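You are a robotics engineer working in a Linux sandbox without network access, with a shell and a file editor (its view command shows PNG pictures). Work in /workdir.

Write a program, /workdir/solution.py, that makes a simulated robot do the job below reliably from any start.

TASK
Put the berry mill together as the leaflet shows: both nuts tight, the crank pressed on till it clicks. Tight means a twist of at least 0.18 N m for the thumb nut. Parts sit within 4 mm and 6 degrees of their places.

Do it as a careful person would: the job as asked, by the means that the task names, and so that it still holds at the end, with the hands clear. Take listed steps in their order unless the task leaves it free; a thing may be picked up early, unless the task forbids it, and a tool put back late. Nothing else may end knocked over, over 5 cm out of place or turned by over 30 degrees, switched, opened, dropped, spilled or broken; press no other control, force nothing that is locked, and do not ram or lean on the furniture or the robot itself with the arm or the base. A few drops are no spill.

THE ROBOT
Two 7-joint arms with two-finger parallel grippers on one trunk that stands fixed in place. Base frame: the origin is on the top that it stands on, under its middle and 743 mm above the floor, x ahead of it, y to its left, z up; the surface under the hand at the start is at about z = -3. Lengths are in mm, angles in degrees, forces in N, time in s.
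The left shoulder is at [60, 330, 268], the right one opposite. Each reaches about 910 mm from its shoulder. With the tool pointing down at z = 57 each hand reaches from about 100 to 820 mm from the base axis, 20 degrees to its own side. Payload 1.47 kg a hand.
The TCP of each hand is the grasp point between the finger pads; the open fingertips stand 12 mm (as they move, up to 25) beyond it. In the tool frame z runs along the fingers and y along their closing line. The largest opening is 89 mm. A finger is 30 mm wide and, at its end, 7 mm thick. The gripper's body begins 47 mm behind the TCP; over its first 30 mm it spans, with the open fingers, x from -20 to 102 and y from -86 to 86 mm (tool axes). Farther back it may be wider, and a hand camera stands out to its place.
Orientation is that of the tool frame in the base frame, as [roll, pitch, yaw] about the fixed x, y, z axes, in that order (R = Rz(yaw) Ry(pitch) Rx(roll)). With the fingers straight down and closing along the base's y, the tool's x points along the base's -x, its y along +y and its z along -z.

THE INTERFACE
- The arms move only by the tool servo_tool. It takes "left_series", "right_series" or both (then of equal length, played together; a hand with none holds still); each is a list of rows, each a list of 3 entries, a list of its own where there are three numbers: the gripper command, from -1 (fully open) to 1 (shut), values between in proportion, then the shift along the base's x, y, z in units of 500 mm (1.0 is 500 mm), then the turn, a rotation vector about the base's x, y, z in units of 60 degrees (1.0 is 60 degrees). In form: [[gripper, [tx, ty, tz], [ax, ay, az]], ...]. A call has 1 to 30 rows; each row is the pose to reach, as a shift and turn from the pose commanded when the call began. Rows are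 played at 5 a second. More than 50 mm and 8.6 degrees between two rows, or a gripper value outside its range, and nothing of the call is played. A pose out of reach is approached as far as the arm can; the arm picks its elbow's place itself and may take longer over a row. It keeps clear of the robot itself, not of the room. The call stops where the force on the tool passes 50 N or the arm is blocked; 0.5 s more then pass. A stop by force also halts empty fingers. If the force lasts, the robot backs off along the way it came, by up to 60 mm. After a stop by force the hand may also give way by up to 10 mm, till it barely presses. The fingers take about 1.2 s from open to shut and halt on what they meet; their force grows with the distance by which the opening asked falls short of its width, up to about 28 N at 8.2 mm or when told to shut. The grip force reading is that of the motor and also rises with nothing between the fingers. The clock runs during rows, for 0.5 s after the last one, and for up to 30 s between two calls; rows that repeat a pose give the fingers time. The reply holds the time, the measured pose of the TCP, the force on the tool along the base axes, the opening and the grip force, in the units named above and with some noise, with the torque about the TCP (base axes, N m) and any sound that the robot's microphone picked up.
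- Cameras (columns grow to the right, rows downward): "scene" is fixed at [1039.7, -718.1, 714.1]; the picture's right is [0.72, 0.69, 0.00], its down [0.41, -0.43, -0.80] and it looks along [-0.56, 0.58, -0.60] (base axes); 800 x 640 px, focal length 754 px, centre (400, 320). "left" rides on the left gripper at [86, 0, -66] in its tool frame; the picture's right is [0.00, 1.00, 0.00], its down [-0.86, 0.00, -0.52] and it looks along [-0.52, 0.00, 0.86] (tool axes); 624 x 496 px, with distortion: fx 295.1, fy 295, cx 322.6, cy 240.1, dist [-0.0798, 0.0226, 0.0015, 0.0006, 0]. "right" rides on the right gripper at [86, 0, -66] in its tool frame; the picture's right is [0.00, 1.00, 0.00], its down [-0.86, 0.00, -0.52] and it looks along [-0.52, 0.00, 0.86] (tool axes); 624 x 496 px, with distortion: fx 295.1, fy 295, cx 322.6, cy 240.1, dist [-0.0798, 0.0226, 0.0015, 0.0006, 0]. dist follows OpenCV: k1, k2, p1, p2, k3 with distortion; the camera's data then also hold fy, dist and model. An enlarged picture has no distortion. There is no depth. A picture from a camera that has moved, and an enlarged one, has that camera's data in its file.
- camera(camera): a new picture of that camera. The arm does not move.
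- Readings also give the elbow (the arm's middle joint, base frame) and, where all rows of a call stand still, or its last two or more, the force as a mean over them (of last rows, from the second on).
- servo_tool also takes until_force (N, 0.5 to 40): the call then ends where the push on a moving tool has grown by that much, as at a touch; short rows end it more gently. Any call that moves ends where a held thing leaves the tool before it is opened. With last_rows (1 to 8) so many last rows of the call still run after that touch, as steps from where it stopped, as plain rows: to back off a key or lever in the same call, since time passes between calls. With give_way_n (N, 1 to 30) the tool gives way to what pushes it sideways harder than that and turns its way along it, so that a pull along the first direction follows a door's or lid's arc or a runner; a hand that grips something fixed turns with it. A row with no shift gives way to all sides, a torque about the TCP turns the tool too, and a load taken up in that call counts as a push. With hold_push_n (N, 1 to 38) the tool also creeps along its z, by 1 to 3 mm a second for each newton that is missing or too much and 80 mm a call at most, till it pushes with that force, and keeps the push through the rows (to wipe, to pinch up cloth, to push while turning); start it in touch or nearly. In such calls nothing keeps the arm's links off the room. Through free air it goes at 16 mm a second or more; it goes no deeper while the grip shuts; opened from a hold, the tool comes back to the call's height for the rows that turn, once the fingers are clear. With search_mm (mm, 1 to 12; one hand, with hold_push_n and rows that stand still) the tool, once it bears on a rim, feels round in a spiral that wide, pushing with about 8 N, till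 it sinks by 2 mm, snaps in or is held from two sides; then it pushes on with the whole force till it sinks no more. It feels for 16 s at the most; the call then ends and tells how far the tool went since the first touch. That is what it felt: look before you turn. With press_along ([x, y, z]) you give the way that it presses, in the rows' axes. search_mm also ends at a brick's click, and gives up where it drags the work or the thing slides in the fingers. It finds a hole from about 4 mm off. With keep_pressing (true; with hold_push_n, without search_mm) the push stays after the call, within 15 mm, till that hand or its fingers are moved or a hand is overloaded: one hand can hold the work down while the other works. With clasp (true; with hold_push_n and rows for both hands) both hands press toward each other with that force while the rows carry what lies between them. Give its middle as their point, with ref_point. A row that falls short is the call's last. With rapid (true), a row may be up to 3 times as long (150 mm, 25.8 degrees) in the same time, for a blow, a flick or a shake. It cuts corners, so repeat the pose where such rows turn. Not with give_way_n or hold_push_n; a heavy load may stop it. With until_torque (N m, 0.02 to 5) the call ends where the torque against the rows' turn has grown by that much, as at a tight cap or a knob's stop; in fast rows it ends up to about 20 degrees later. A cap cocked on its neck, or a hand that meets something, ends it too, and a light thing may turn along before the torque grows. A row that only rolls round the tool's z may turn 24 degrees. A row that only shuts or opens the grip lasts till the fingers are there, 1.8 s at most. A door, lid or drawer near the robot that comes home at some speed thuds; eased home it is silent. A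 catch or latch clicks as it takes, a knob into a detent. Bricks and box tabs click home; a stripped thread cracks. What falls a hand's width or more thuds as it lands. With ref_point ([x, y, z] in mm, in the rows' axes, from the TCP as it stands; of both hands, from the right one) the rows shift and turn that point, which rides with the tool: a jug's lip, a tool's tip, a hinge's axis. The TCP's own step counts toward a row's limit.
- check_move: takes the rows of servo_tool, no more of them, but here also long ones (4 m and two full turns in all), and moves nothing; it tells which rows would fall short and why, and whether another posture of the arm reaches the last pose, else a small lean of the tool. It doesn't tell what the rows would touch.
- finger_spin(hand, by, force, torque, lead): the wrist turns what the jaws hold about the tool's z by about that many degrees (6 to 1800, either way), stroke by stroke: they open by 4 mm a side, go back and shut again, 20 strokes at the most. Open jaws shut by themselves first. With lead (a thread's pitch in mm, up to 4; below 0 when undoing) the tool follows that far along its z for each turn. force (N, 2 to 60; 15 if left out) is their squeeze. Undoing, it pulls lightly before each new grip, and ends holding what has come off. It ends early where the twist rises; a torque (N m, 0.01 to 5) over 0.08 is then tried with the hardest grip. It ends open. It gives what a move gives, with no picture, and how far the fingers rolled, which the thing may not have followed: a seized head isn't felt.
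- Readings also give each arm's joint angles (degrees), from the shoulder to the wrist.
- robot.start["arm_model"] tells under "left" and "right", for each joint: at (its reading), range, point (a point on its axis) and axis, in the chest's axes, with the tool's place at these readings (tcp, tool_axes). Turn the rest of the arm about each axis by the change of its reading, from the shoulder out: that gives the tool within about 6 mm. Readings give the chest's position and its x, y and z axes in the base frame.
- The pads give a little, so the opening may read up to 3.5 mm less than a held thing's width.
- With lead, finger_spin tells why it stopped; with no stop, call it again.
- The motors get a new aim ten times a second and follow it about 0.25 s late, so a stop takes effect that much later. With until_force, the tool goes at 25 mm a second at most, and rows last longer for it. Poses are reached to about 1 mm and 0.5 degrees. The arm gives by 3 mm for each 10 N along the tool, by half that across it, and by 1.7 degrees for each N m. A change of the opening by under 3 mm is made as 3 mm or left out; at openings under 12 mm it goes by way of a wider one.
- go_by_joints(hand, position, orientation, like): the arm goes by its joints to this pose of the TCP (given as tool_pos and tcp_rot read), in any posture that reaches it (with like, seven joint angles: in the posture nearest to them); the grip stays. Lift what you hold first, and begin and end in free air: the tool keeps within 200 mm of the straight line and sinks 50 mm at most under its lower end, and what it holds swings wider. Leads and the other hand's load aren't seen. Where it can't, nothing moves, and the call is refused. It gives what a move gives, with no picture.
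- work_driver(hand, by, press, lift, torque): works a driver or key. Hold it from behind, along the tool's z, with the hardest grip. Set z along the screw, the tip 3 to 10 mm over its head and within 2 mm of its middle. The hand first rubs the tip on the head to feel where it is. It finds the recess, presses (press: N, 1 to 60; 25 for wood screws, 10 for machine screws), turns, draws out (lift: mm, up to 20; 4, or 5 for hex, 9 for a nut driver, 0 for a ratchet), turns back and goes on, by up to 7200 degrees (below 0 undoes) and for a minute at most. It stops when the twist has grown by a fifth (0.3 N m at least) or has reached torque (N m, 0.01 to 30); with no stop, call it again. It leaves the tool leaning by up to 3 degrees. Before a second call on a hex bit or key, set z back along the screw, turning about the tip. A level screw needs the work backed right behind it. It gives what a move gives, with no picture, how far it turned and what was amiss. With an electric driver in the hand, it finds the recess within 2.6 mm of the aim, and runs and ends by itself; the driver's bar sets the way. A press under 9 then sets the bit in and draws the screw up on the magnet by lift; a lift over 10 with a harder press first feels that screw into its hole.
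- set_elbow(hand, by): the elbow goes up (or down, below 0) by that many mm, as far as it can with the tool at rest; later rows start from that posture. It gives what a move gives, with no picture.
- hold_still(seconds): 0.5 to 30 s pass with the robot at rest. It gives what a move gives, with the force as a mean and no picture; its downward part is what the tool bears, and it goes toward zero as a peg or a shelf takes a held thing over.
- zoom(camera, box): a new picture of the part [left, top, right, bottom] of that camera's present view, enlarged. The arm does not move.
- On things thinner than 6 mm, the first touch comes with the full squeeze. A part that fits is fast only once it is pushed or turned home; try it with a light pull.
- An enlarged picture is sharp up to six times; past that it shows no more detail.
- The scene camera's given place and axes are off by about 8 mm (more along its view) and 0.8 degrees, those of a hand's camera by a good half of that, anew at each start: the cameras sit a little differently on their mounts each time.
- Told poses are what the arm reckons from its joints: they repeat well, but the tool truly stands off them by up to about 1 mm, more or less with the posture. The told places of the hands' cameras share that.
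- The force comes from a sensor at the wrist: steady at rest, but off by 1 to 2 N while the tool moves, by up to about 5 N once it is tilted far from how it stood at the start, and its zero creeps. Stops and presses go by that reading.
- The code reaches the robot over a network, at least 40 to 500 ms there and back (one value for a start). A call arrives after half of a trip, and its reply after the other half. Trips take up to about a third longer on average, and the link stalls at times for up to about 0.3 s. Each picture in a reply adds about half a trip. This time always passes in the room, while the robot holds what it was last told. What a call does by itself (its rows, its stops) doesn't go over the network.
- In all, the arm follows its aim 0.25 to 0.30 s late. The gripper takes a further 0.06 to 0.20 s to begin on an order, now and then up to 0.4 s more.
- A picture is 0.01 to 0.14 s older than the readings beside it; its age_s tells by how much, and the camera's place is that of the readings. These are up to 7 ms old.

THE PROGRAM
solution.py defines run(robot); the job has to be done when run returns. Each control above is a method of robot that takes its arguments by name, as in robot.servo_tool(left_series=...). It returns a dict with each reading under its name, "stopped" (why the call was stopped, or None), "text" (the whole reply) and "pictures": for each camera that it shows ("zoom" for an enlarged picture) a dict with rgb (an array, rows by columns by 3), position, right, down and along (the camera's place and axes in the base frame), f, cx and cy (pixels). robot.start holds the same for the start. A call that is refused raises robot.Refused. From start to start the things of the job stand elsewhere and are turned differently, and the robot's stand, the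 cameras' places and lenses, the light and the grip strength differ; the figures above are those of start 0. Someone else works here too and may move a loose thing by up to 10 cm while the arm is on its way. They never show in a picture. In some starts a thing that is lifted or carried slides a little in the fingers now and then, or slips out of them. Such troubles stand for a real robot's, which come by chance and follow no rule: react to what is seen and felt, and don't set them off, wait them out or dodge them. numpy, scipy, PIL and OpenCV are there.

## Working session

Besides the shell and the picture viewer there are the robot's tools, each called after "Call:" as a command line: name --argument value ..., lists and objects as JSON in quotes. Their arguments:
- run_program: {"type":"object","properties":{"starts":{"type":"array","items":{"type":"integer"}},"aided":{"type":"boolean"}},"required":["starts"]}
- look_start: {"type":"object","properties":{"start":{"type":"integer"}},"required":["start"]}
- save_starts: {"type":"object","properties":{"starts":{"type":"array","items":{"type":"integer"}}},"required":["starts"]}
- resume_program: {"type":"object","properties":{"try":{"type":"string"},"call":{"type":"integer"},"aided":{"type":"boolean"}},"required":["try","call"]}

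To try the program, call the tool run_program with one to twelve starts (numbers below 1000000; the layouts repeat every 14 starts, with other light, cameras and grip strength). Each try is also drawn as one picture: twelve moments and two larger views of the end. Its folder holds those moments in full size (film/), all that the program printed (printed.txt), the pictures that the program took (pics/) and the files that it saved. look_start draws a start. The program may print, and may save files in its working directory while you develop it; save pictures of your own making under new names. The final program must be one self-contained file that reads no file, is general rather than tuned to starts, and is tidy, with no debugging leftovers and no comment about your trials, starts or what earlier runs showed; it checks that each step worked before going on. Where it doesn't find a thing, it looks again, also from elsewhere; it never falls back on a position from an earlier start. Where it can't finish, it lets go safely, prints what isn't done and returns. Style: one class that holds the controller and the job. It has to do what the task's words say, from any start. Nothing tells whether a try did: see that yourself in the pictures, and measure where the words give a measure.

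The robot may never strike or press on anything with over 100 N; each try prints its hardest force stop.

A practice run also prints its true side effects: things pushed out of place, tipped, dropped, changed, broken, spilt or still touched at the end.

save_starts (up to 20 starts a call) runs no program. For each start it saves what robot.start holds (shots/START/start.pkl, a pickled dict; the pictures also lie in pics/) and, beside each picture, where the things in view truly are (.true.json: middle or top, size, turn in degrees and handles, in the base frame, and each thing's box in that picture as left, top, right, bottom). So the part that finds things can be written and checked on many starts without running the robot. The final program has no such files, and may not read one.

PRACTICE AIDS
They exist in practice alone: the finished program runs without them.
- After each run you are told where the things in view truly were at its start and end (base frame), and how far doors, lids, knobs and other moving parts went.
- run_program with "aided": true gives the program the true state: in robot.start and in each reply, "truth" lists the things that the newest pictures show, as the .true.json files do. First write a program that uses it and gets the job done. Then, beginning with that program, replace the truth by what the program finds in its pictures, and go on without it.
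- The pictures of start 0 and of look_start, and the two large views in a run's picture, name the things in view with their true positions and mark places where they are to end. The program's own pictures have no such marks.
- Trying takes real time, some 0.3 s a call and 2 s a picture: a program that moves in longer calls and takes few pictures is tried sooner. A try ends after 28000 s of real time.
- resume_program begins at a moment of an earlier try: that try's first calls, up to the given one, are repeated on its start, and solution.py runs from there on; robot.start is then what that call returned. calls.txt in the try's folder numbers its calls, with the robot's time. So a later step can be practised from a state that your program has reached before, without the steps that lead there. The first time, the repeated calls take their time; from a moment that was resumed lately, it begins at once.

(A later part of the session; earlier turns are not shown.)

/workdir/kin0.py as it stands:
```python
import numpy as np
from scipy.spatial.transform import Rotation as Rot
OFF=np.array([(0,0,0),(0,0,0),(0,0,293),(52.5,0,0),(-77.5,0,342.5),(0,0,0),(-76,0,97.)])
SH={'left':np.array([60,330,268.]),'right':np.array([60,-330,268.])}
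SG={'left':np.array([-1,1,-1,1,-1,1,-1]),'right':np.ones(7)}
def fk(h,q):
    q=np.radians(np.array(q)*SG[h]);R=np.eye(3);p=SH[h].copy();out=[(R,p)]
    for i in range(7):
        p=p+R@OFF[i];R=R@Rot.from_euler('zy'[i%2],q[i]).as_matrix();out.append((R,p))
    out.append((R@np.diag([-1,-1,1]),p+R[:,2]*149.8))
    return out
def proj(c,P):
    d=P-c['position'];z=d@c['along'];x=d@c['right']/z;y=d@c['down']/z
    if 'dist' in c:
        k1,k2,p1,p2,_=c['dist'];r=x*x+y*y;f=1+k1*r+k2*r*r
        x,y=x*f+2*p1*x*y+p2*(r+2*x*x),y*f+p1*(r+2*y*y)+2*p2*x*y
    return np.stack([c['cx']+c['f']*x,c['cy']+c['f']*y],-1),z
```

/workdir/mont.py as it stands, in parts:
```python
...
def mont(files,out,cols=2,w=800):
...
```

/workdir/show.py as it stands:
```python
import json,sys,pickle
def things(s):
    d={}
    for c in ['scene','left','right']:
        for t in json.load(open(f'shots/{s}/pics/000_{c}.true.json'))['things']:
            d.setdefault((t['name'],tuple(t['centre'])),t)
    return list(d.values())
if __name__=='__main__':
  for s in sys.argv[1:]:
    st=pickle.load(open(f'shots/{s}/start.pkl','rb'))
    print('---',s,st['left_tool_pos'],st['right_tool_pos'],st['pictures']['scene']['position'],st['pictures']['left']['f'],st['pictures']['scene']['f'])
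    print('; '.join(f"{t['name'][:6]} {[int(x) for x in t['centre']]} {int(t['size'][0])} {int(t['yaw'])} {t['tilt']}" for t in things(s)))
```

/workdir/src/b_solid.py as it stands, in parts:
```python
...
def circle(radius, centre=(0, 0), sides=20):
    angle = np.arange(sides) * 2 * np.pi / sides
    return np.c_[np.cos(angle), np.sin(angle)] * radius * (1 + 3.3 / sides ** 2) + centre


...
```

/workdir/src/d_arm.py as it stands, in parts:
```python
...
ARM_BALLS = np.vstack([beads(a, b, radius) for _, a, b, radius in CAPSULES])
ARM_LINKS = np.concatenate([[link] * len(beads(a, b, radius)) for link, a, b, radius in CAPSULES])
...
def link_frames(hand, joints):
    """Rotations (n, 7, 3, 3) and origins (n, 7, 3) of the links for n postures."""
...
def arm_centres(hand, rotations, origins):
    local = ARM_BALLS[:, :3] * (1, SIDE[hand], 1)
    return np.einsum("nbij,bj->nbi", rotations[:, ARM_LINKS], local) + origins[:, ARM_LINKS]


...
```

```bash
cd /workdir; cat dev_fit.py; cat t2.py; cat mont.py; cat src/e1.py; python show.py 0 1 2 3 4 5 6 7 8 9 10 11 12 13
```

```text
exec(open('/workdir/src/a_head.py').read()+open('/workdir/src/b_solid.py').read())
import pickle
from scipy.optimize import least_squares
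from mont import mont
def campose(c): return pose(c['position'],np.array([c['right'],c['down'],c['along']]).T)
def project(c,P): return P[:,:2]/P[:,2:]*c['f']+[c['cx']-.5,c['cy']-.5]
def samples(c,cam,shape,place,others=(),step=7):
    rel=inverse(cam)@place;o=inverse(rel)[:3,3]
    fr=shape.normals@o>shape.levels;f1,f2=fr[shape.faces].T
    E=shape.edges[(f1!=f2)|(f1&~shape.smooth)]
    uv=project(c,apply(rel,shape.corners));L=np.linalg.norm(uv[E[:,1]]-uv[E[:,0]],axis=1)
    n=np.floor(L/step+0.6).astype(int);E=np.repeat(E,n,0);t=np.concatenate([(np.arange(k)+.5)/k for k in n])
    P=apply(rel,shape.corners[E[:,0]]*(1-t[:,None])+shape.corners[E[:,1]]*t[:,None])
    p=project(c,P);tg=unit(uv[E[:,1]]-uv[E[:,0]]);nr=tg[:,::-1]*[1,-1]
    B=[(shape,rel)]+[(s,inverse(cam)@q) for s,q in others]
    ray=lambda q:np.c_[(q-[c['cx']-.5,c['cy']-.5])/c['f'],np.ones(len(q))]
    d=cast(B,np.zeros(3),ray(p))[0];a=cast(B,np.zeros(3),ray(p+nr*1.5));b=cast(B,np.zeros(3),ray(p-nr*1.5))
    H,W=c['rgb'].shape[:2]
    ok=(d>P[:,2]-.7)&((a[2]!=b[2])|((a[1]*b[1]).sum(1)<.9)|(abs(a[0]-b[0])>6))&(p>8).all(1)&(p<[W-8,H-8]).all(1)
    return E[ok],t[ok],p[ok],nr[ok]
def measure(c,p,nr,R):
    if 'g' not in c: c['g']=cv2.GaussianBlur(np.sqrt(c['rgb'].astype(np.float32))*16,(0,0),.8)
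    k=np.arange(-R-1,R+1.01,.5);tg=nr[:,::-1]*[1,-1];pr=0
    for s in(-2,0,2):
        q=(p[:,None]+nr[:,None]*k[None,:,None]+tg[:,None]*s).astype(np.float32)
        pr=pr+cv2.remap(c['g'],q[...,0],q[...,1],cv2.INTER_LINEAR,borderMode=cv2.BORDER_REPLICATE)/3
    d=pr[:,2:]-pr[:,:-2];d=d-0.6*d.mean(2,keepdims=True);g=np.linalg.norm(d,axis=2);k=k[1:-1]
    pk=(g[:,1:-1]>=g[:,2:])&(g[:,1:-1]>g[:,:-2]);sc=np.where(pk,np.sqrt(g[:,1:-1])*np.exp(-(k[1:-1]/R)**2),0)
    i=sc.argmax(1)+1;r=np.arange(len(p));a,b,e=g[r,i-1],g[r,i],g[r,i+1]
    off=k[i]+.25*(a-e)/np.minimum(a-2*b+e,-1e-6)
    return p+nr*off[:,None],(sc.max(1)>1.1)&(abs(off)<R),b
def fit(views,make,D,free,place,corr,dof,camfree,scale=1,Rs=(12,8,6,4,3,2),others=()):
    D=dict(D)
    for R in Rs:
        sh=build(make(Record(**D)),scale);S=[]
        for c in views:
            E,t,p,nr=samples(c,campose(c)@nudge(corr[:6]),sh,place,others);m,ok,g=measure(c,p,nr,R);S.append((E[ok],t[ok,None],m[ok],nr[ok]))
        def un(x):
            d=dict(D);d.update({k:D[k]+x[i] for i,k in enumerate(free)});st=np.zeros(6);st[dof]=x[len(free):len(free)+len(dof)]
            cc=corr.copy();cc[:camfree]+=x[len(free)+len(dof):]
            return d,pose(place[:3,3]+st[:3],nudge(st)[:3,:3]@place[:3,:3]),cc
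        def res(x):
            d,pl,cc=un(x);V=np.vstack([s.corners for s in make(Record(**d))])*scale;o=[]
            for c,(E,t,m,nr) in zip(views,S):
                P=apply(inverse(campose(c)@nudge(cc[:6]))@pl,V[E[:,0]]*(1-t)+V[E[:,1]]*t);P[:,:2]*=1+cc[6]/100
                o.append(((project(c,P)-m)*nr).sum(1))
            return np.r_[np.concatenate(o),x*.3]
        r=least_squares(res,np.zeros(len(free)+len(dof)+camfree),loss='cauchy',f_scale=max(.5,R/5),max_nfev=12)
        D,place,corr=un(r.x)
    print('n',len(r.fun),'med',np.median(abs(r.fun)).round(2),'pos',place[:3,3].round(2),'rpy',Rotation.from_matrix(place[:3,:3]).as_euler('xyz',degrees=True).round(2),'corr',corr.round(2))
    print({k:round(float(v),2) for k,v in D.items()})
    return D,place,corr
def draw(views,make,D,place,corr,scale=1,k=1.0):
    sh=build(make(Record(**D)),scale);out=[]
    for c in views:
        im=cv2.resize(np.sqrt(c['rgb'][...,::-1]*255.).astype(np.uint8),None,fx=2,fy=2);E,t,p,nr=samples(c,campose(c)@nudge(corr[:6]),sh,place,step=4)
        p=(p-[c['cx'],c['cy']])*(1+corr[6]/100)+[c['cx'],c['cy']]
        for q in p: cv2.circle(im,(int(q[0]*2+1),int(q[1]*2+1)),1,(255,0,0),-1)
        out.append(im[::-1,::-1].copy())
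    return out
def mk_frame(d):
    S=[box((-d.bx,d.bx),(-d.by,d.by),(0,d.bz),BROWN),box((-d.sx,d.sx),(d.sy0,d.sy1),(d.bz,d.sz),BROWN)]
    for s in(-1,1):
        x=(s*d.wi,s*d.wo)
        S+=[box(x,(-d.wy,d.wy),(d.bz,d.slot),RED),box(x,(-d.s0,d.s0),(d.slot,d.mid),RED),rod(2,(s*d.stx,0),d.str,d.mid,d.stz,STEEL,12)]
        for t in(-1,1): S+=[box(x,(t*d.s1,t*d.wy),(d.slot,d.top),RED)]
        S+=[box((s*d.wo,s*d.po),(-d.py if s<0 else d.pyf,d.py),(d.pz0,d.pz1),RED)]
        S+=[box((-d.wi,d.wi),(s*d.ri,s*d.ro),(d.rz0,d.rz1),RED),box((-d.wi,d.wi),(s*d.li,s*d.ro),(d.rz1,d.lz),RED)]
    return S
FR=dict(bx=96,by=72,bz=12,sx=38,sy0=62,sy1=68,sz=22,wi=47,wo=75,wy=56,slot=94,s0=14.5,s1=27.5,mid=116,top=116,stx=61,str=3,stz=136,po=79,py=31,pyf=-11,pz0=86,pz1=115,ri=44,ro=56,rz0=80,rz1=96,li=53,lz=102)
def rr(hx,hy,r,n=3):
    a=np.radians(np.linspace(0,90,n+1));o=[]
    for k,(sx,sy) in enumerate([(1,1),(-1,1),(-1,-1),(1,-1)]):
        o+=[(sx*(hx-r)+r*np.cos(b+k*np.pi/2),sy*(hy-r)+r*np.sin(b+k*np.pi/2)) for b in a]
    return np.array(o)
def mk_pan(d):
    O=rr(d.hx,d.hy,d.r);I=rr(d.hx-d.t,d.hy-d.t,d.r-d.t);n=len(O)
    S=[prism(I,2,0,d.fl,WHITE,True)]+[prism([O[i],O[i-1],I[i-1],I[i]],2,0,d.h,WHITE,True) for i in range(n)]
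    return S+[box((-d.gx,d.gx),(-d.gy,-d.hy),(d.g0,d.g1),BLUE)]
PAN=dict(hx=43,hy=62,r=7,t=2.5,fl=2.5,h=33.5,gx=6,gy=88,g0=10,g1=30)
def mk_cap(d):
    return [box((-d.hx,d.hx),(-d.hy,d.hy),(d.z0,d.z1),BRASS),rod(2,(0,0),d.r,d.z1-1,d.z1+.02,BLACK,16)]+[box((-d.lx,d.lx),(s*d.l0,s*d.l1),(0,d.z0),BRASS) for s in(-1,1)]
CAP=dict(hx=13.5,hy=34.5,z0=15,z1=26.3,r=3.8,lx=12,l0=15.5,l1=25.5)
def mk_nut(d):
    return [rod(2,(0,0),d.r,d.z0,d.z1,BLACK,24),rod(2,(0,0),d.b,0,d.z0,BLACK),rod(2,(0,0),d.h,d.z1-1,d.z1+.02,BLUE,16)]
NUT=dict(r=12.3,z0=4,z1=15.3,b=8,h=3.9)
def mk_roll(d):
    return [rod(0,(0,d.cz),d.r,-d.h,d.h,WOOD),rod(0,(0,d.cz),d.sr,-d.s0,d.s1,STEEL,12)]
ROL=dict(r=17.7,h=43,sr=5,s0=71,s1=100,cz=0)
def mk_hop(d):
    S=[]
    for s in(-1,1):
        S+=[prism([(-d.b,d.z0),(d.b,d.z0),(d.t,d.z1),(-d.t,d.z1)],0,s*d.xi,s*d.xo,WOOD),
            prism([(s*d.bi,d.z0),(s*d.b,d.z0),(s*d.t,d.z1),(s*d.ti,d.z1)],0,-d.xi,d.xi,WOOD),
            box((-d.fx,d.fx),(s*d.f0,s*d.f1),(0,d.z0),WOOD)]
    return S
HOP=dict(b=52,t=82.5,z0=22,z1=86.5,xi=37,xo=44,bi=45,ti=75.5,fx=44,f0=45,f1=52)
exec(''.join(open('/workdir/src/'+f).read() for f in('a_head.py','b_solid.py','d_arm.py')))
import pickle,time
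from kin0 import proj
from mont import mont
st=pickle.load(open('shots/0/start.pkl','rb'))
for h in HANDS: print(forward(h,st[h+'_joint angles'])[0,:3,3],st[h+'_tool_pos'])
rng=np.random.default_rng(0)
T=np.array([moved(facing_down(rng.uniform(-180,180),rng.uniform(-40,40)),[rng.uniform(150,800),rng.uniform(-500,200),rng.uniform(20,200)]) for i in range(300)])
for sw in([0],[0,40,-40],[0,30,-30,65,-65]):
    t=time.time();q,ok=solve_joints('right',np.repeat(T,len(sw),0),seed_postures('right',T,sw),wrap_wrist=True);print(sw,ok.reshape(300,-1).any(1).mean(),ok.mean(),time.time()-t)
ims=[]
for s in(11,3,12,9):
    st=pickle.load(open(f'shots/{s}/start.pkl','rb'));c=st['pictures']['scene'];im=c['rgb'][...,::-1].copy()
    for h in HANDS:
        r,o=link_frames(h,st[h+'_joint angles']);hb=hand_balls(89)
        B=np.vstack([np.c_[arm_centres(h,r,o)[0],ARM_BALLS[:,3]],np.c_[carried(tool_of(r,o),hb)[0],hb[:,3]]])
        uv,z=proj(c,B[:,:3]);m=np.zeros(im.shape[:2],np.uint8)
        for u,zz,b in zip(uv,z,B): cv2.circle(m,tuple(u.astype(int)),int(b[3]*c['f']/zz),1,-1)
        cv2.drawContours(im,cv2.findContours(m,cv2.RETR_LIST,cv2.CHAIN_APPROX_NONE)[0],-1,(0,0,255),1)
    ims.append(im)
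mont(ims,'v/a.png',2,640)
import sys,cv2,numpy as np
def mont(files,out,cols=2,w=800):
    ims=[]
    for f in files:
        im=cv2.imread(f) if isinstance(f,str) else f
        h=int(im.shape[0]*w/im.shape[1])
        im=cv2.resize(im,(w,h),interpolation=cv2.INTER_AREA)
        if isinstance(f,str): cv2.putText(im,f[-34:],(4,14),0,0.45,(0,255,255),1)
        ims.append(im)
    H=max(i.shape[0] for i in ims)
    ims=[np.pad(i,((0,H-i.shape[0]),(0,0),(0,0))) for i in ims]
    while len(ims)%cols: ims.append(np.zeros_like(ims[0]))
    cv2.imwrite(out,np.vstack([np.hstack(ims[i:i+cols]) for i in range(0,len(ims),cols)]))
if __name__=='__main__':
    mont(sys.argv[4:],sys.argv[1],int(sys.argv[2]),int(sys.argv[3]))
def run(robot):
    x=X(robot)
    T={t['name']+str(i if t['name'] in('bearing cap','thumb nut') else ''):t for i,t in enumerate(robot.start['truth'])}
    print(T.keys())
    def via():
        p,R=x.pose('right')
    def tour(t,rad,views,tag):
        c=np.array(t['centre'])
        for az,el,d in views:
            p,R=x.lookpose(c,d,az+t['yaw'],el)
            q=ik1('right',p,R)
            if q is None or (q<LO+6).any() or (q>HI-6).any(): print('skip',tag,az,el); continue
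            if view(x,'right',c,d,az+t['yaw'],el): zoomat(x,'right',tag,c,rad)
    goq(x,'left',[0,-30,0,110,0,100,-100])
    f=T['mill frame']
    tour(f,125,[(0,85,330),(40,50,330),(90,35,330),(130,50,330),(165,40,330),(215,55,330),(-90,40,330),(-40,50,330),(0,35,330)],'frame')
    tour(T['juice pan'],85,[(-130,85,260),(-130,50,330),(-90,45,330),(-40,45,330),(-180,45,330)],'pan')
    l=dict(T['long-shafted roller']);l['centre']=[266,-89,24]
    tour(l,105,[(84,85,280),(130,55,300),(180,50,300),(230,55,300)],'rollers')
    caps=[t for k,t in T.items() if k.startswith('bearing') and t['centre'][0]>300]
    tour(caps[0],45,[(56,85,230),(100,50,300),(56,45,300),(180,45,300)],'cap')
    nuts=[t for k,t in T.items() if k.startswith('thumb') and t['centre'][0]<400]
    tour(nuts[0],25,[(137,85,230),(230,50,250),(50,40,250)],'nut')
    tour(T['crank'],60,[(6,55,300),(50,50,300),(-40,45,330),(20,40,330)],'crank')
    tour(T['wooden hopper'],110,[(112,55,340),(150,45,360),(80,40,360),(112,30,380)],'hopper')
    y=f['yaw'];c=np.array(f['centre'])
    p=c+rz(y)@[-55,40,0];p[2]=230
    goq(x,'right',ik1('right',[420,-250,330],down(y+90)))
    x.move('right',p,down(y+90),g=-0.2);p[2]=122;x.move('right',p,step=15,until_force=10)
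    x.move('right',g=1,hold=8); x.call('hold_still',seconds=1); print(x.last['text'])
    x.move('right',p+[0,0,15],step=2,until_force=25); x.call('hold_still',seconds=1); print(x.last['text'])
    x.move('right',p,step=2,until_force=25)
    x.move('right',p+[-50,0,0],step=5,until_force=25)
    x.move('right',p+[-80,0,0],down(y+90+40),step=5,astep=3)
    x.move('right',g=-0.2,hold=8);x.move('right',x.pose('right')[0]+[0,0,100])
--- 0 [367.3, 135.2, 367.9] [433.9, -241.3, 330.0] [1039.7 -718.1  714.1] 295.1 753.8
mill f [406, 66, 64] 188 -68 0; juice  [608, -76, 14] 85 23 0; long-s [179, -105, 22] 36 -105 90; short- [183, -36, 22] 36 -105 90; bearin [406, -130, 10] 26 32 0; bearin [146, 101, 10] 26 -63 0; wooden [829, -193, 39] 86 -172 0; thumb  [47, 246, 5] 24 -119 0; thumb  [201, 201, 5] 24 113 0; crank [664, 87, 8] 81 -1 90; leafle [368, 331, 130] 420 -4 0
--- 1 [370.4, 415.5, 312.6] [391.4, 30.1, 334.6] [-40.7 793.5 791.9] 295.1 782.0
mill f [244, 314, 67] 190 -94 0; juice  [155, 69, 16] 86 -151 0; long-s [355, 517, 25] 36 -163 90; short- [417, 551, 25] 36 -163 90; bearin [401, 161, 13] 27 166 0; bearin [106, 477, 13] 27 139 0; wooden [286, -164, 42] 87 142 0; thumb  [515, 546, 7] 25 -178 0; thumb  [399, 259, 7] 25 128 0; crank [546, 14, 10] 82 -108 90; roller [382, 540, 9] 95 -73 0; leafle [636, 297, 125] 398 -89 0
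--- 2 [382.7, 81.7, 289.5] [439.9, -329.7, 292.1] [1037.8  316.4  805. ] 295.1 710.3
mill f [482, -92, 63] 199 94 0; juice  [342, 125, 10] 89 -15 0; long-s [755, 60, 19] 38 53 90; short- [723, -6, 19] 38 53 90; bearin [668, -223, 6] 28 8 0; bearin [749, -132, 6] 28 136 0; wooden [136, 7, 37] 91 175 0; thumb  [649, -309, 1] 26 115 0; thumb  [676, -134, 1] 26 77 0; crank [270, -92, 4] 85 169 90; leafle [535, -443, 118] 396 175 0
--- 3 [454.1, 380.0, 315.4] [317.1, -49.7, 370.5] [413.3 875.6 817.4] 295.1 654.6
mill f [427, 68, 59] 189 50 0; juice  [138, 161, 9] 85 24 0; long-s [545, 431, 18] 36 154 90; short- [612, 414, 18] 36 154 90; bearin [553, 212, 5] 27 30 0; bearin [313, 350, 5] 27 -37 0; wooden [95, -130, 35] 87 -169 0; thumb  [571, 563, 0] 25 -45 0; thumb  [689, 211, 0] 25 -51 0; crank [229, -34, 3] 81 -125 90; roller [580, 430, 2] 95 -116 0
--- 4 [462.4, 16.4, 282.3] [476.2, -449.2, 280.7] [-384.9  -80.4  782.6] 295.1 674.9
mill f [390, -177, 69] 196 30 0; juice  [418, -416, 16] 88 -27 0; long-s [140, -88, 25] 37 -114 90; short- [155, -17, 25] 37 -114 90; bearin [317, 168, 13] 27 -113 0; bearin [271, -2, 13] 27 38 0; wooden [565, -656, 43] 90 -133 0; thumb  [292, 54, 7] 26 -59 0; thumb  [218, 144, 7] 26 -16 0; crank [511, -287, 10] 84 -54 90; leafle [648, -6, 129] 412 -45 0; roller [140, -51, 9] 98 -24 0
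--- 5 [359.4, 154.9, 322.6] [362.1, -149.7, 315.0] [1386.5 -499.5 1124.4] 295.1 879.2
mill f [481, 83, 67] 199 -165 0; juice  [638, -198, 14] 90 61 0; long-s [237, -124, 23] 38 -78 90; short- [207, -57, 23] 38 -78 90; bearin [474, -147, 10] 28 -91 0; bearin [211, 90, 10] 28 61 0; wooden [900, 121, 41] 92 -137 0; thumb  [424, 221, 5] 26 -57 0; thumb  [280, 162, 5] 26 53 0; crank [695, 223, 8] 86 5 90; leafle [411, 362, 134] 435 2 0; roller [215, -94, 7] 100 12 0
--- 6 [186.7, 709.3, 278.0] [463.2, 9.8, 299.1] [-100.2 -281.4  987.8] 295.1 750.0
mill f [319, 249, 61] 197 177 0; juice  [176, -64, 8] 89 -81 0; long-s [215, 503, 17] 37 167 90; short- [288, 501, 17] 37 167 90; bearin [552, 439, 4] 28 -122 0; bearin [101, 147, 4] 28 -169 0; wooden [427, -263, 35] 91 88 0; thumb  [312, 390, -1] 26 -174 0; thumb  [410, 447, -1] 26 15 0; crank [383, -45, 1] 85 -59 90; leafle [568, 132, 131] 445 -87 0; roller [251, 509, 0] 99 -103 0
--- 7 [377.5, 368.9, 327.7] [462.5, 18.0, 339.1] [782.2 830.6 680.4] 295.1 633.7
mill f [404, 14, 68] 196 46 0; juice  [272, 144, 15] 88 46 0; long-s [508, 390, 25] 37 130 90; short- [564, 345, 25] 37 130 90; bearin [347, 199, 12] 27 49 0; bearin [292, 366, 12] 27 59 0; wooden [139, -83, 42] 90 -51 0; thumb  [519, 106, 6] 25 -15 0; thumb  [682, 445, 6] 25 26 0; crank [273, -129, 9] 84 -141 90; leafle [593, -99, 135] 433 -137 0; roller [540, 373, 8] 98 -140 0
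--- 8 [461.5, 30.5, 288.6] [417.1, -333.7, 298.2] [1132.8 -472.6  877.5] 295.1 686.2
mill f [491, -247, 66] 189 8 0; juice  [603, -43, 15] 85 129 0; long-s [277, -122, 24] 36 -84 90; short- [255, -56, 24] 36 -84 90; bearin [412, -42, 12] 27 -56 0; bearin [189, 75, 12] 27 18 0; wooden [912, -210, 41] 87 -112 0; thumb  [329, -276, 6] 25 -137 0; thumb  [540, 95, 6] 25 21 0; crank [851, -69, 9] 81 -6 90; leafle [613, 232, 127] 407 -7 0; roller [259, -91, 8] 95 6 0
--- 9 [462.7, 0.0, 372.9] [365.6, -283.9, 355.3] [-301.8 -494.1  909.7] 295.1 656.9
mill f [157, -66, 65] 190 -108 0; juice  [372, -201, 15] 85 122 0; long-s [189, 137, 24] 36 -164 90; short- [251, 169, 24] 36 -164 90; bearin [337, 155, 11] 27 -19 0; bearin [429, 63, 11] 27 -158 0; wooden [189, -540, 41] 87 178 0; thumb  [489, -35, 6] 25 18 0; thumb  [270, -113, 6] 25 98 0; crank [256, -379, 9] 82 -74 90; leafle [620, -234, 131] 421 -107 0
--- 10 [186.0, 710.1, 374.2] [387.2, 58.0, 301.1] [  74.1  144.9 1247. ] 295.1 725.5
mill f [149, 70, 62] 185 106 0; juice  [369, -387, 13] 83 -92 0; long-s [198, 307, 21] 35 -163 90; short- [258, 341, 21] 35 -163 90; bearin [379, 247, 9] 26 -2 0; bearin [448, 198, 9] 26 -134 0; wooden [474, 23, 38] 85 -51 0; thumb  [524, 258, 4] 24 -58 0; thumb  [379, 579, 4] 24 138 0; crank [402, -217, 7] 79 -107 90; leafle [682, 114, 124] 405 -83 0; roller [224, 330, 6] 92 -73 0
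--- 11 [318.6, 36.2, 382.9] [321.6, -224.1, 381.8] [ 1280.8 -1193.8  1217.3] 295.1 879.2
mill f [522, -68, 65] 185 170 0; juice  [556, -291, 16] 83 22 0; long-s [220, -71, 25] 35 -101 90; short- [219, -3, 25] 35 -101 90; bearin [129, 129, 12] 26 151 0; bearin [260, 133, 12] 26 110 0; wooden [845, -253, 41] 85 143 0; thumb  [506, 92, 7] 24 -141 0; thumb  [310, -235, 7] 24 -121 0; crank [730, -113, 10] 80 17 90; roller [213, -38, 9] 93 -11 0; leafle [536, 246, 130] 413 -21 0
--- 12 [388.9, -42.8, 300.7] [415.7, -437.4, 320.2] [-539.5 -326.7 1204.2] 295.1 823.1
mill f [355, -199, 62] 190 -85 0; juice  [469, -398, 12] 85 -15 0; long-s [122, -81, 21] 36 -158 90; short- [180, -41, 21] 36 -158 90; bearin [23, 148, 8] 27 -62 0; bearin [320, 16, 8] 27 -128 0; wooden [604, -566, 38] 87 -135 0; thumb  [276, 97, 3] 25 -115 0; thumb  [363, 49, 3] 25 78 0; crank [693, -88, 5] 82 -60 90; leafle [505, 165, 128] 420 -39 0; roller [147, -55, 5] 95 -68 0
--- 13 [454.2, 87.7, 272.2] [521.3, -359.1, 275.0] [-321.6 -212.9  724.9] 295.1 691.7
mill f [502, -193, 62] 200 142 0; juice  [733, -144, 9] 90 -28 0; long-s [174, -41, 18] 38 -134 90; short- [213, 22, 18] 38 -134 90; bearin [444, 21, 5] 28 -66 0; bearin [132, 190, 5] 28 105 0; wooden [913, -158, 36] 92 -163 0; thumb  [592, 73, -1] 26 -53 0; thumb  [366, 7, -1] 26 44 0; crank [722, 21, 2] 86 1 90; leafle [559, 248, 120] 408 -18 0; roller [187, -6, 1] 100 -44 0
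```

View /workdir/start0/pics/000_scene.png

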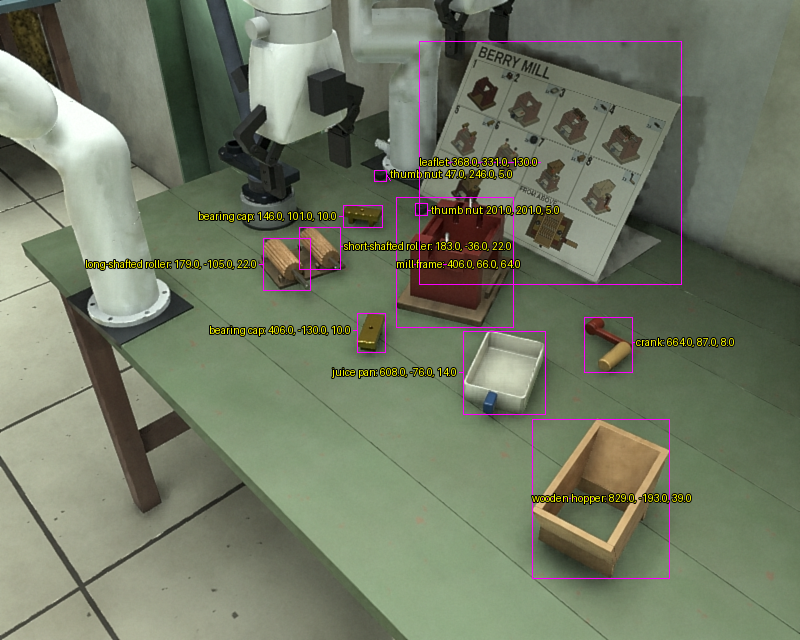

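```bash
cd /workdir; ls runs/002_start0 runs/002_start0/pics v; sed -i 's/    local = ARM_BALLS\[:, :3\] \* (1, SIDE\[hand\], 1)/    local = ARM_BALLS[:, :3]/' src/d_arm.py; python t2.py; cat shots/8/pics/000_scene.true.json | python -c "
import json,sys
d=json.load(sys.stdin)
print([k for k in d])
for t in d['things']: print(t)
for k in d:
    if k!='things': print(k,d[k])
"
```

```text
runs/002_start0:
calls.txt
film
film.png
pics
printed.txt
solution.py

runs/002_start0/pics:
000_left.json
000_left.png
000_right.json
000_right.png
000_scene.json
000_scene.png
001_zoom.json
001_zoom.png
002_zoom.json
002_zoom.png
003_zoom.json
003_zoom.png
004_zoom.json
004_zoom.png
005_zoom.json
005_zoom.png
006_zoom.json
006_zoom.png
007_zoom.json
007_zoom.png
008_zoom.json
008_zoom.png
009_zoom.json
009_zoom.png
010_zoom.json
010_zoom.png

v:
a.png
b.png
c.png
[367.5399046  135.67629666 367.69659188] [367.3, 135.2, 367.9]
[ 434.36829912 -241.63856424  329.86958013] [433.9, -241.3, 330.0]
[0] 0.6833333333333333 0.6833333333333333 0.02579331398010254
[0, 40, -40] 0.7666666666666667 0.7066666666666667 0.04484415054321289
[0, 30, -30, 65, -65] 0.7766666666666666 0.7166666666666667 0.05937504768371582
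['time_s', 'things']
{'name': 'mill frame', 'centre': [491.0, -247.0, 66.0], 'size': [189.0, 142.0, 134.0], 'yaw': 8.0, 'tilt': 0, 'foot_top_z': [-1.0, 133.0], 'box': [290, 245, 429, 399]}
{'name': 'juice pan', 'centre': [603.0, -43.0, 15.0], 'size': [85.0, 149.0, 33.0], 'yaw': 129.0, 'tilt': 0, 'foot_top_z': [-1.0, 32.0], 'box': [453, 297, 555, 372]}
{'name': 'long-shafted roller', 'centre': [277.0, -122.0, 24.0], 'size': [36.0, 36.0, 168.0], 'yaw': -84.0, 'tilt': 90, 'foot_top_z': [4.0, 44.0], 'box': [349, 188, 402, 248]}
{'name': 'short-shafted roller', 'centre': [255.0, -56.0, 24.0], 'size': [36.0, 36.0, 140.0], 'yaw': -84.0, 'tilt': 90, 'foot_top_z': [4.0, 44.0], 'box': [381, 176, 426, 223]}
{'name': 'bearing cap', 'centre': [412.0, -42.0, 12.0], 'size': [27.0, 68.0, 26.0], 'yaw': -56.0, 'tilt': 0, 'foot_top_z': [-1.0, 25.0], 'box': [429, 240, 472, 271]}
{'name': 'bearing cap', 'centre': [189.0, 75.0, 12.0], 'size': [27.0, 68.0, 26.0], 'yaw': 18.0, 'tilt': 0, 'foot_top_z': [-1.0, 25.0], 'box': [432, 147, 466, 177]}
{'name': 'wooden hopper', 'centre': [912.0, -210.0, 41.0], 'size': [87.0, 163.0, 85.0], 'yaw': -112.0, 'tilt': 0, 'foot_top_z': [-1.0, 84.0], 'box': [479, 476, 580, 619]}
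{'name': 'thumb nut', 'centre': [329.0, -276.0, 6.0], 'size': [25.0, 25.0, 15.0], 'yaw': -137.0, 'tilt': 0, 'foot_top_z': [-1.0, 14.0], 'box': [297, 263, 310, 273]}
{'name': 'thumb nut', 'centre': [540.0, 95.0, 6.0], 'size': [25.0, 25.0, 15.0], 'yaw': 21.0, 'tilt': 0, 'foot_top_z': [-1.0, 14.0], 'box': [551, 276, 567, 291]}
{'name': 'crank', 'centre': [851.0, -69.0, 9.0], 'size': [81.0, 21.0, 81.0], 'yaw': -6.0, 'tilt': 90, 'foot_top_z': [-1.0, 20.0], 'box': [566, 443, 617, 516]}
{'name': 'leaflet', 'centre': [613.0, 232.0, 127.0], 'size': [407.0, 187.0, 257.0], 'yaw': -7.0, 'tilt': 0, 'foot_top_z': [-1.0, 256.0], 'box': [547, 81, 800, 404]}
{'name': 'roller cradle', 'centre': [259.0, -91.0, 8.0], 'size': [95.0, 123.0, 19.0], 'yaw': 6.0, 'tilt': 0, 'foot_top_z': [-1.0, 18.0], 'box': [345, 193, 428, 244]}
time_s 0.0
```

View /workdir/v/a.png

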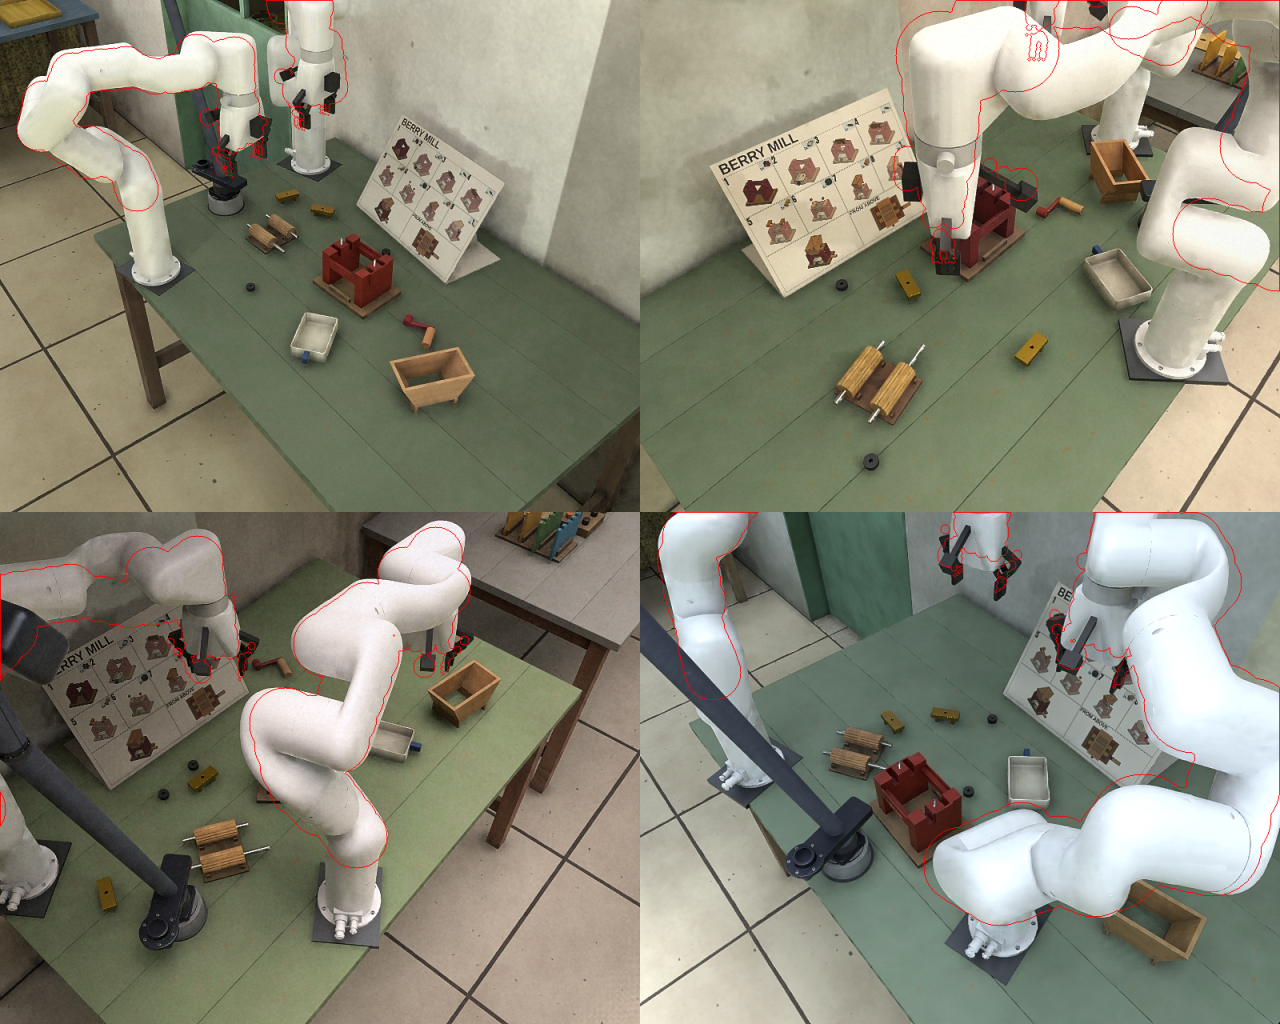

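```bash
cd /workdir; cat > t3.py <<'E'
exec(''.join(open('/workdir/src/'+f).read() for f in('a_head.py','b_solid.py','d_arm.py')))
import pickle,time
from kin0 import proj
from mont import mont
ims=[]
for s in(3,12,1,7):
    st=pickle.load(open(f'shots/{s}/start.pkl','rb'));c=st['pictures']['scene'];im=c['rgb'][...,::-1].copy()
    print(s,st['left_joint angles'],st['left_elbow'],link_frames('left',st['left_joint angles'])[1][0,3])
    for sg,col in((1,(0,0,255)),(-1,(255,0,0))):
        h='left'
        r,o=link_frames(h,st[h+'_joint angles'])
        local=ARM_BALLS[:,:3]*(1,sg,1)
        C=np.einsum("nbij,bj->nbi", r[:, ARM_LINKS], local) + o[:, ARM_LINKS]
        B=np.c_[C[0],ARM_BALLS[:,3]]
        uv,z=proj(c,B[:,:3]);m=np.zeros(im.shape[:2],np.uint8)
        for u,zz,b in zip(uv,z,B): cv2.circle(m,tuple(u.astype(int)),int(b[3]*c['f']/zz),1,-1)
        cv2.drawContours(im,cv2.findContours(m,cv2.RETR_LIST,cv2.CHAIN_APPROX_NONE)[0],-1,col,1)
    ims.append(im)
mont(ims,'v/a.png',2,640)
E
python t3.py; cat kin0.py
```

```text
3 [-67.6, -26.8, 48.9, 118.2, 20.1, 80.8, 154.7] [58.1, 220.9, 545.1] [ 57.97376396 221.26568435 545.08842085]
12 [41.8, 3.5, 7.0, 100.9, -0.4, 75.6, -131.1] [107.8, 278.9, 557.1] [107.84323624 278.64058537 557.27233756]
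1 [-48.1, -34.4, 24.5, 130.8, 13.8, 81.6, 150.4] [-7.9, 222.1, 536.9] [ -8.02047933 221.58985618 536.74840485]
7 [-48.5, -37.4, 29.6, 128.4, 17.6, 85.4, 154.3] [-13.9, 207.0, 529.0] [-14.4695897  206.69196933 528.48927   ]
import numpy as np
from scipy.spatial.transform import Rotation as Rot
OFF=np.array([(0,0,0),(0,0,0),(0,0,293),(52.5,0,0),(-77.5,0,342.5),(0,0,0),(-76,0,97.)])
SH={'left':np.array([60,330,268.]),'right':np.array([60,-330,268.])}
SG={'left':np.array([-1,1,-1,1,-1,1,-1]),'right':np.ones(7)}
def fk(h,q):
    q=np.radians(np.array(q)*SG[h]);R=np.eye(3);p=SH[h].copy();out=[(R,p)]
    for i in range(7):
        p=p+R@OFF[i];R=R@Rot.from_euler('zy'[i%2],q[i]).as_matrix();out.append((R,p))
    out.append((R@np.diag([-1,-1,1]),p+R[:,2]*149.8))
    return out
def proj(c,P):
    d=P-c['position'];z=d@c['along'];x=d@c['right']/z;y=d@c['down']/z
    if 'dist' in c:
        k1,k2,p1,p2,_=c['dist'];r=x*x+y*y;f=1+k1*r+k2*r*r
        x,y=x*f+2*p1*x*y+p2*(r+2*x*x),y*f+p1*(r+2*y*y)+2*p2*x*y
    return np.stack([c['cx']+c['f']*x,c['cy']+c['f']*y],-1),z
```

View /workdir/v/a.png

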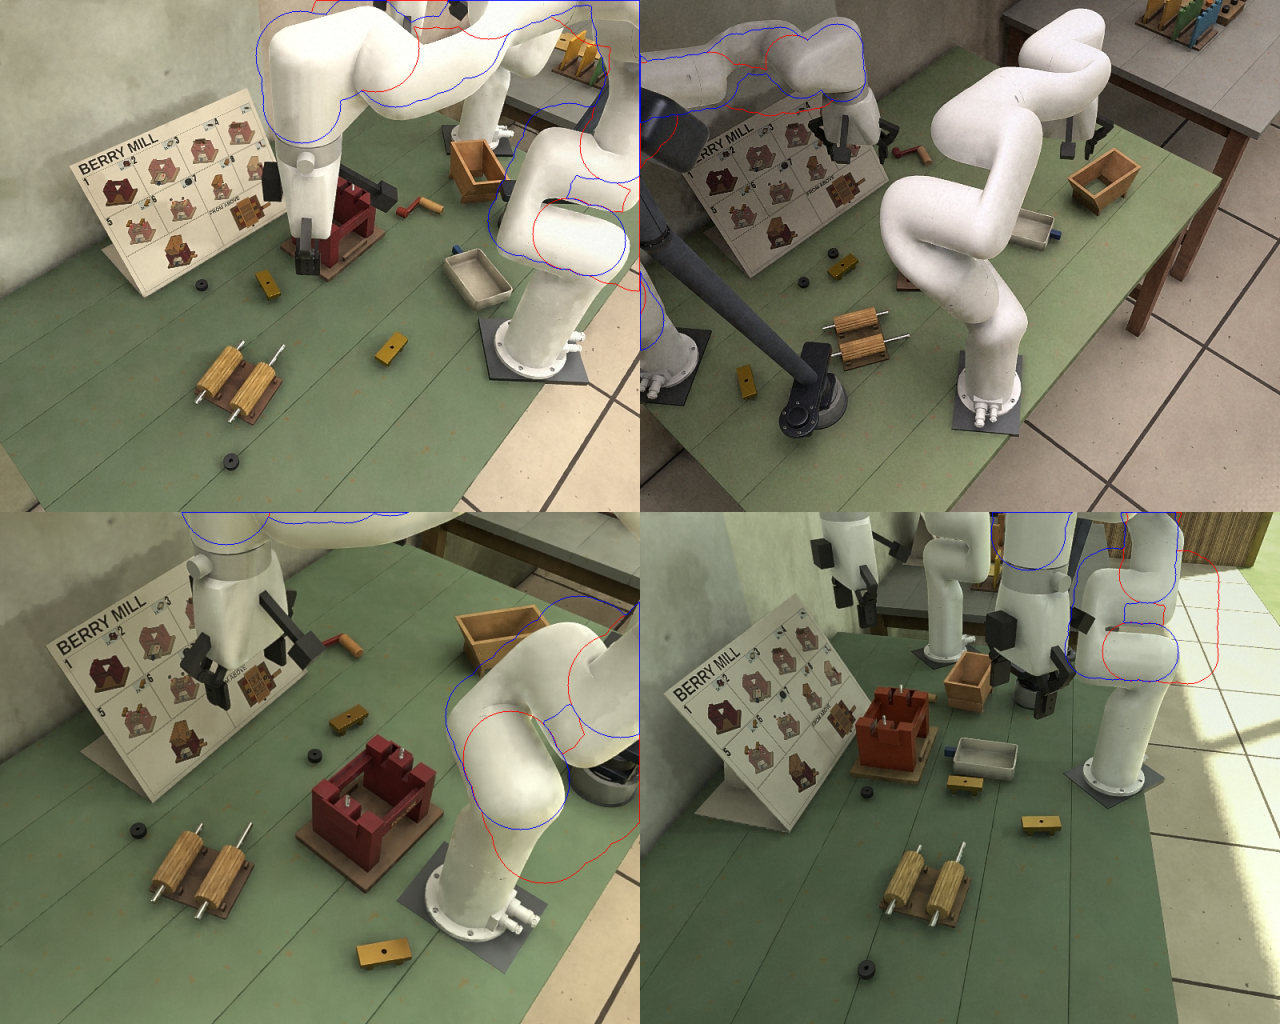

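```bash
cd /workdir; sed -i 's/    local = ARM_BALLS\[:, :3\]$/    local = ARM_BALLS[:, :3] * (1, SIDE[hand], 1)/' src/d_arm.py; grep -n "local = " src/d_arm.py; cat runs/002_start0/solution.py | head -30; python mont.py v/a.png 2 640 runs/002_start0/pics/00{1,2,3,4}_zoom.png
```

```text
80:    local = ARM_BALLS[:, :3] * (1, SIDE[hand], 1)
import pickle
def run(robot):
    print({k:v for k,v in robot.start.items() if k!='pictures'})
    for box in ([420,30,690,290],[460,40,570,140],[550,70,690,180],[430,100,540,210],[520,140,660,260],[490,180,610,280],[385,190,525,330],[250,190,400,300],[450,310,650,420],[520,410,690,590]):
        r=robot.zoom(camera='scene',box=box)
        print(r['text'])
```

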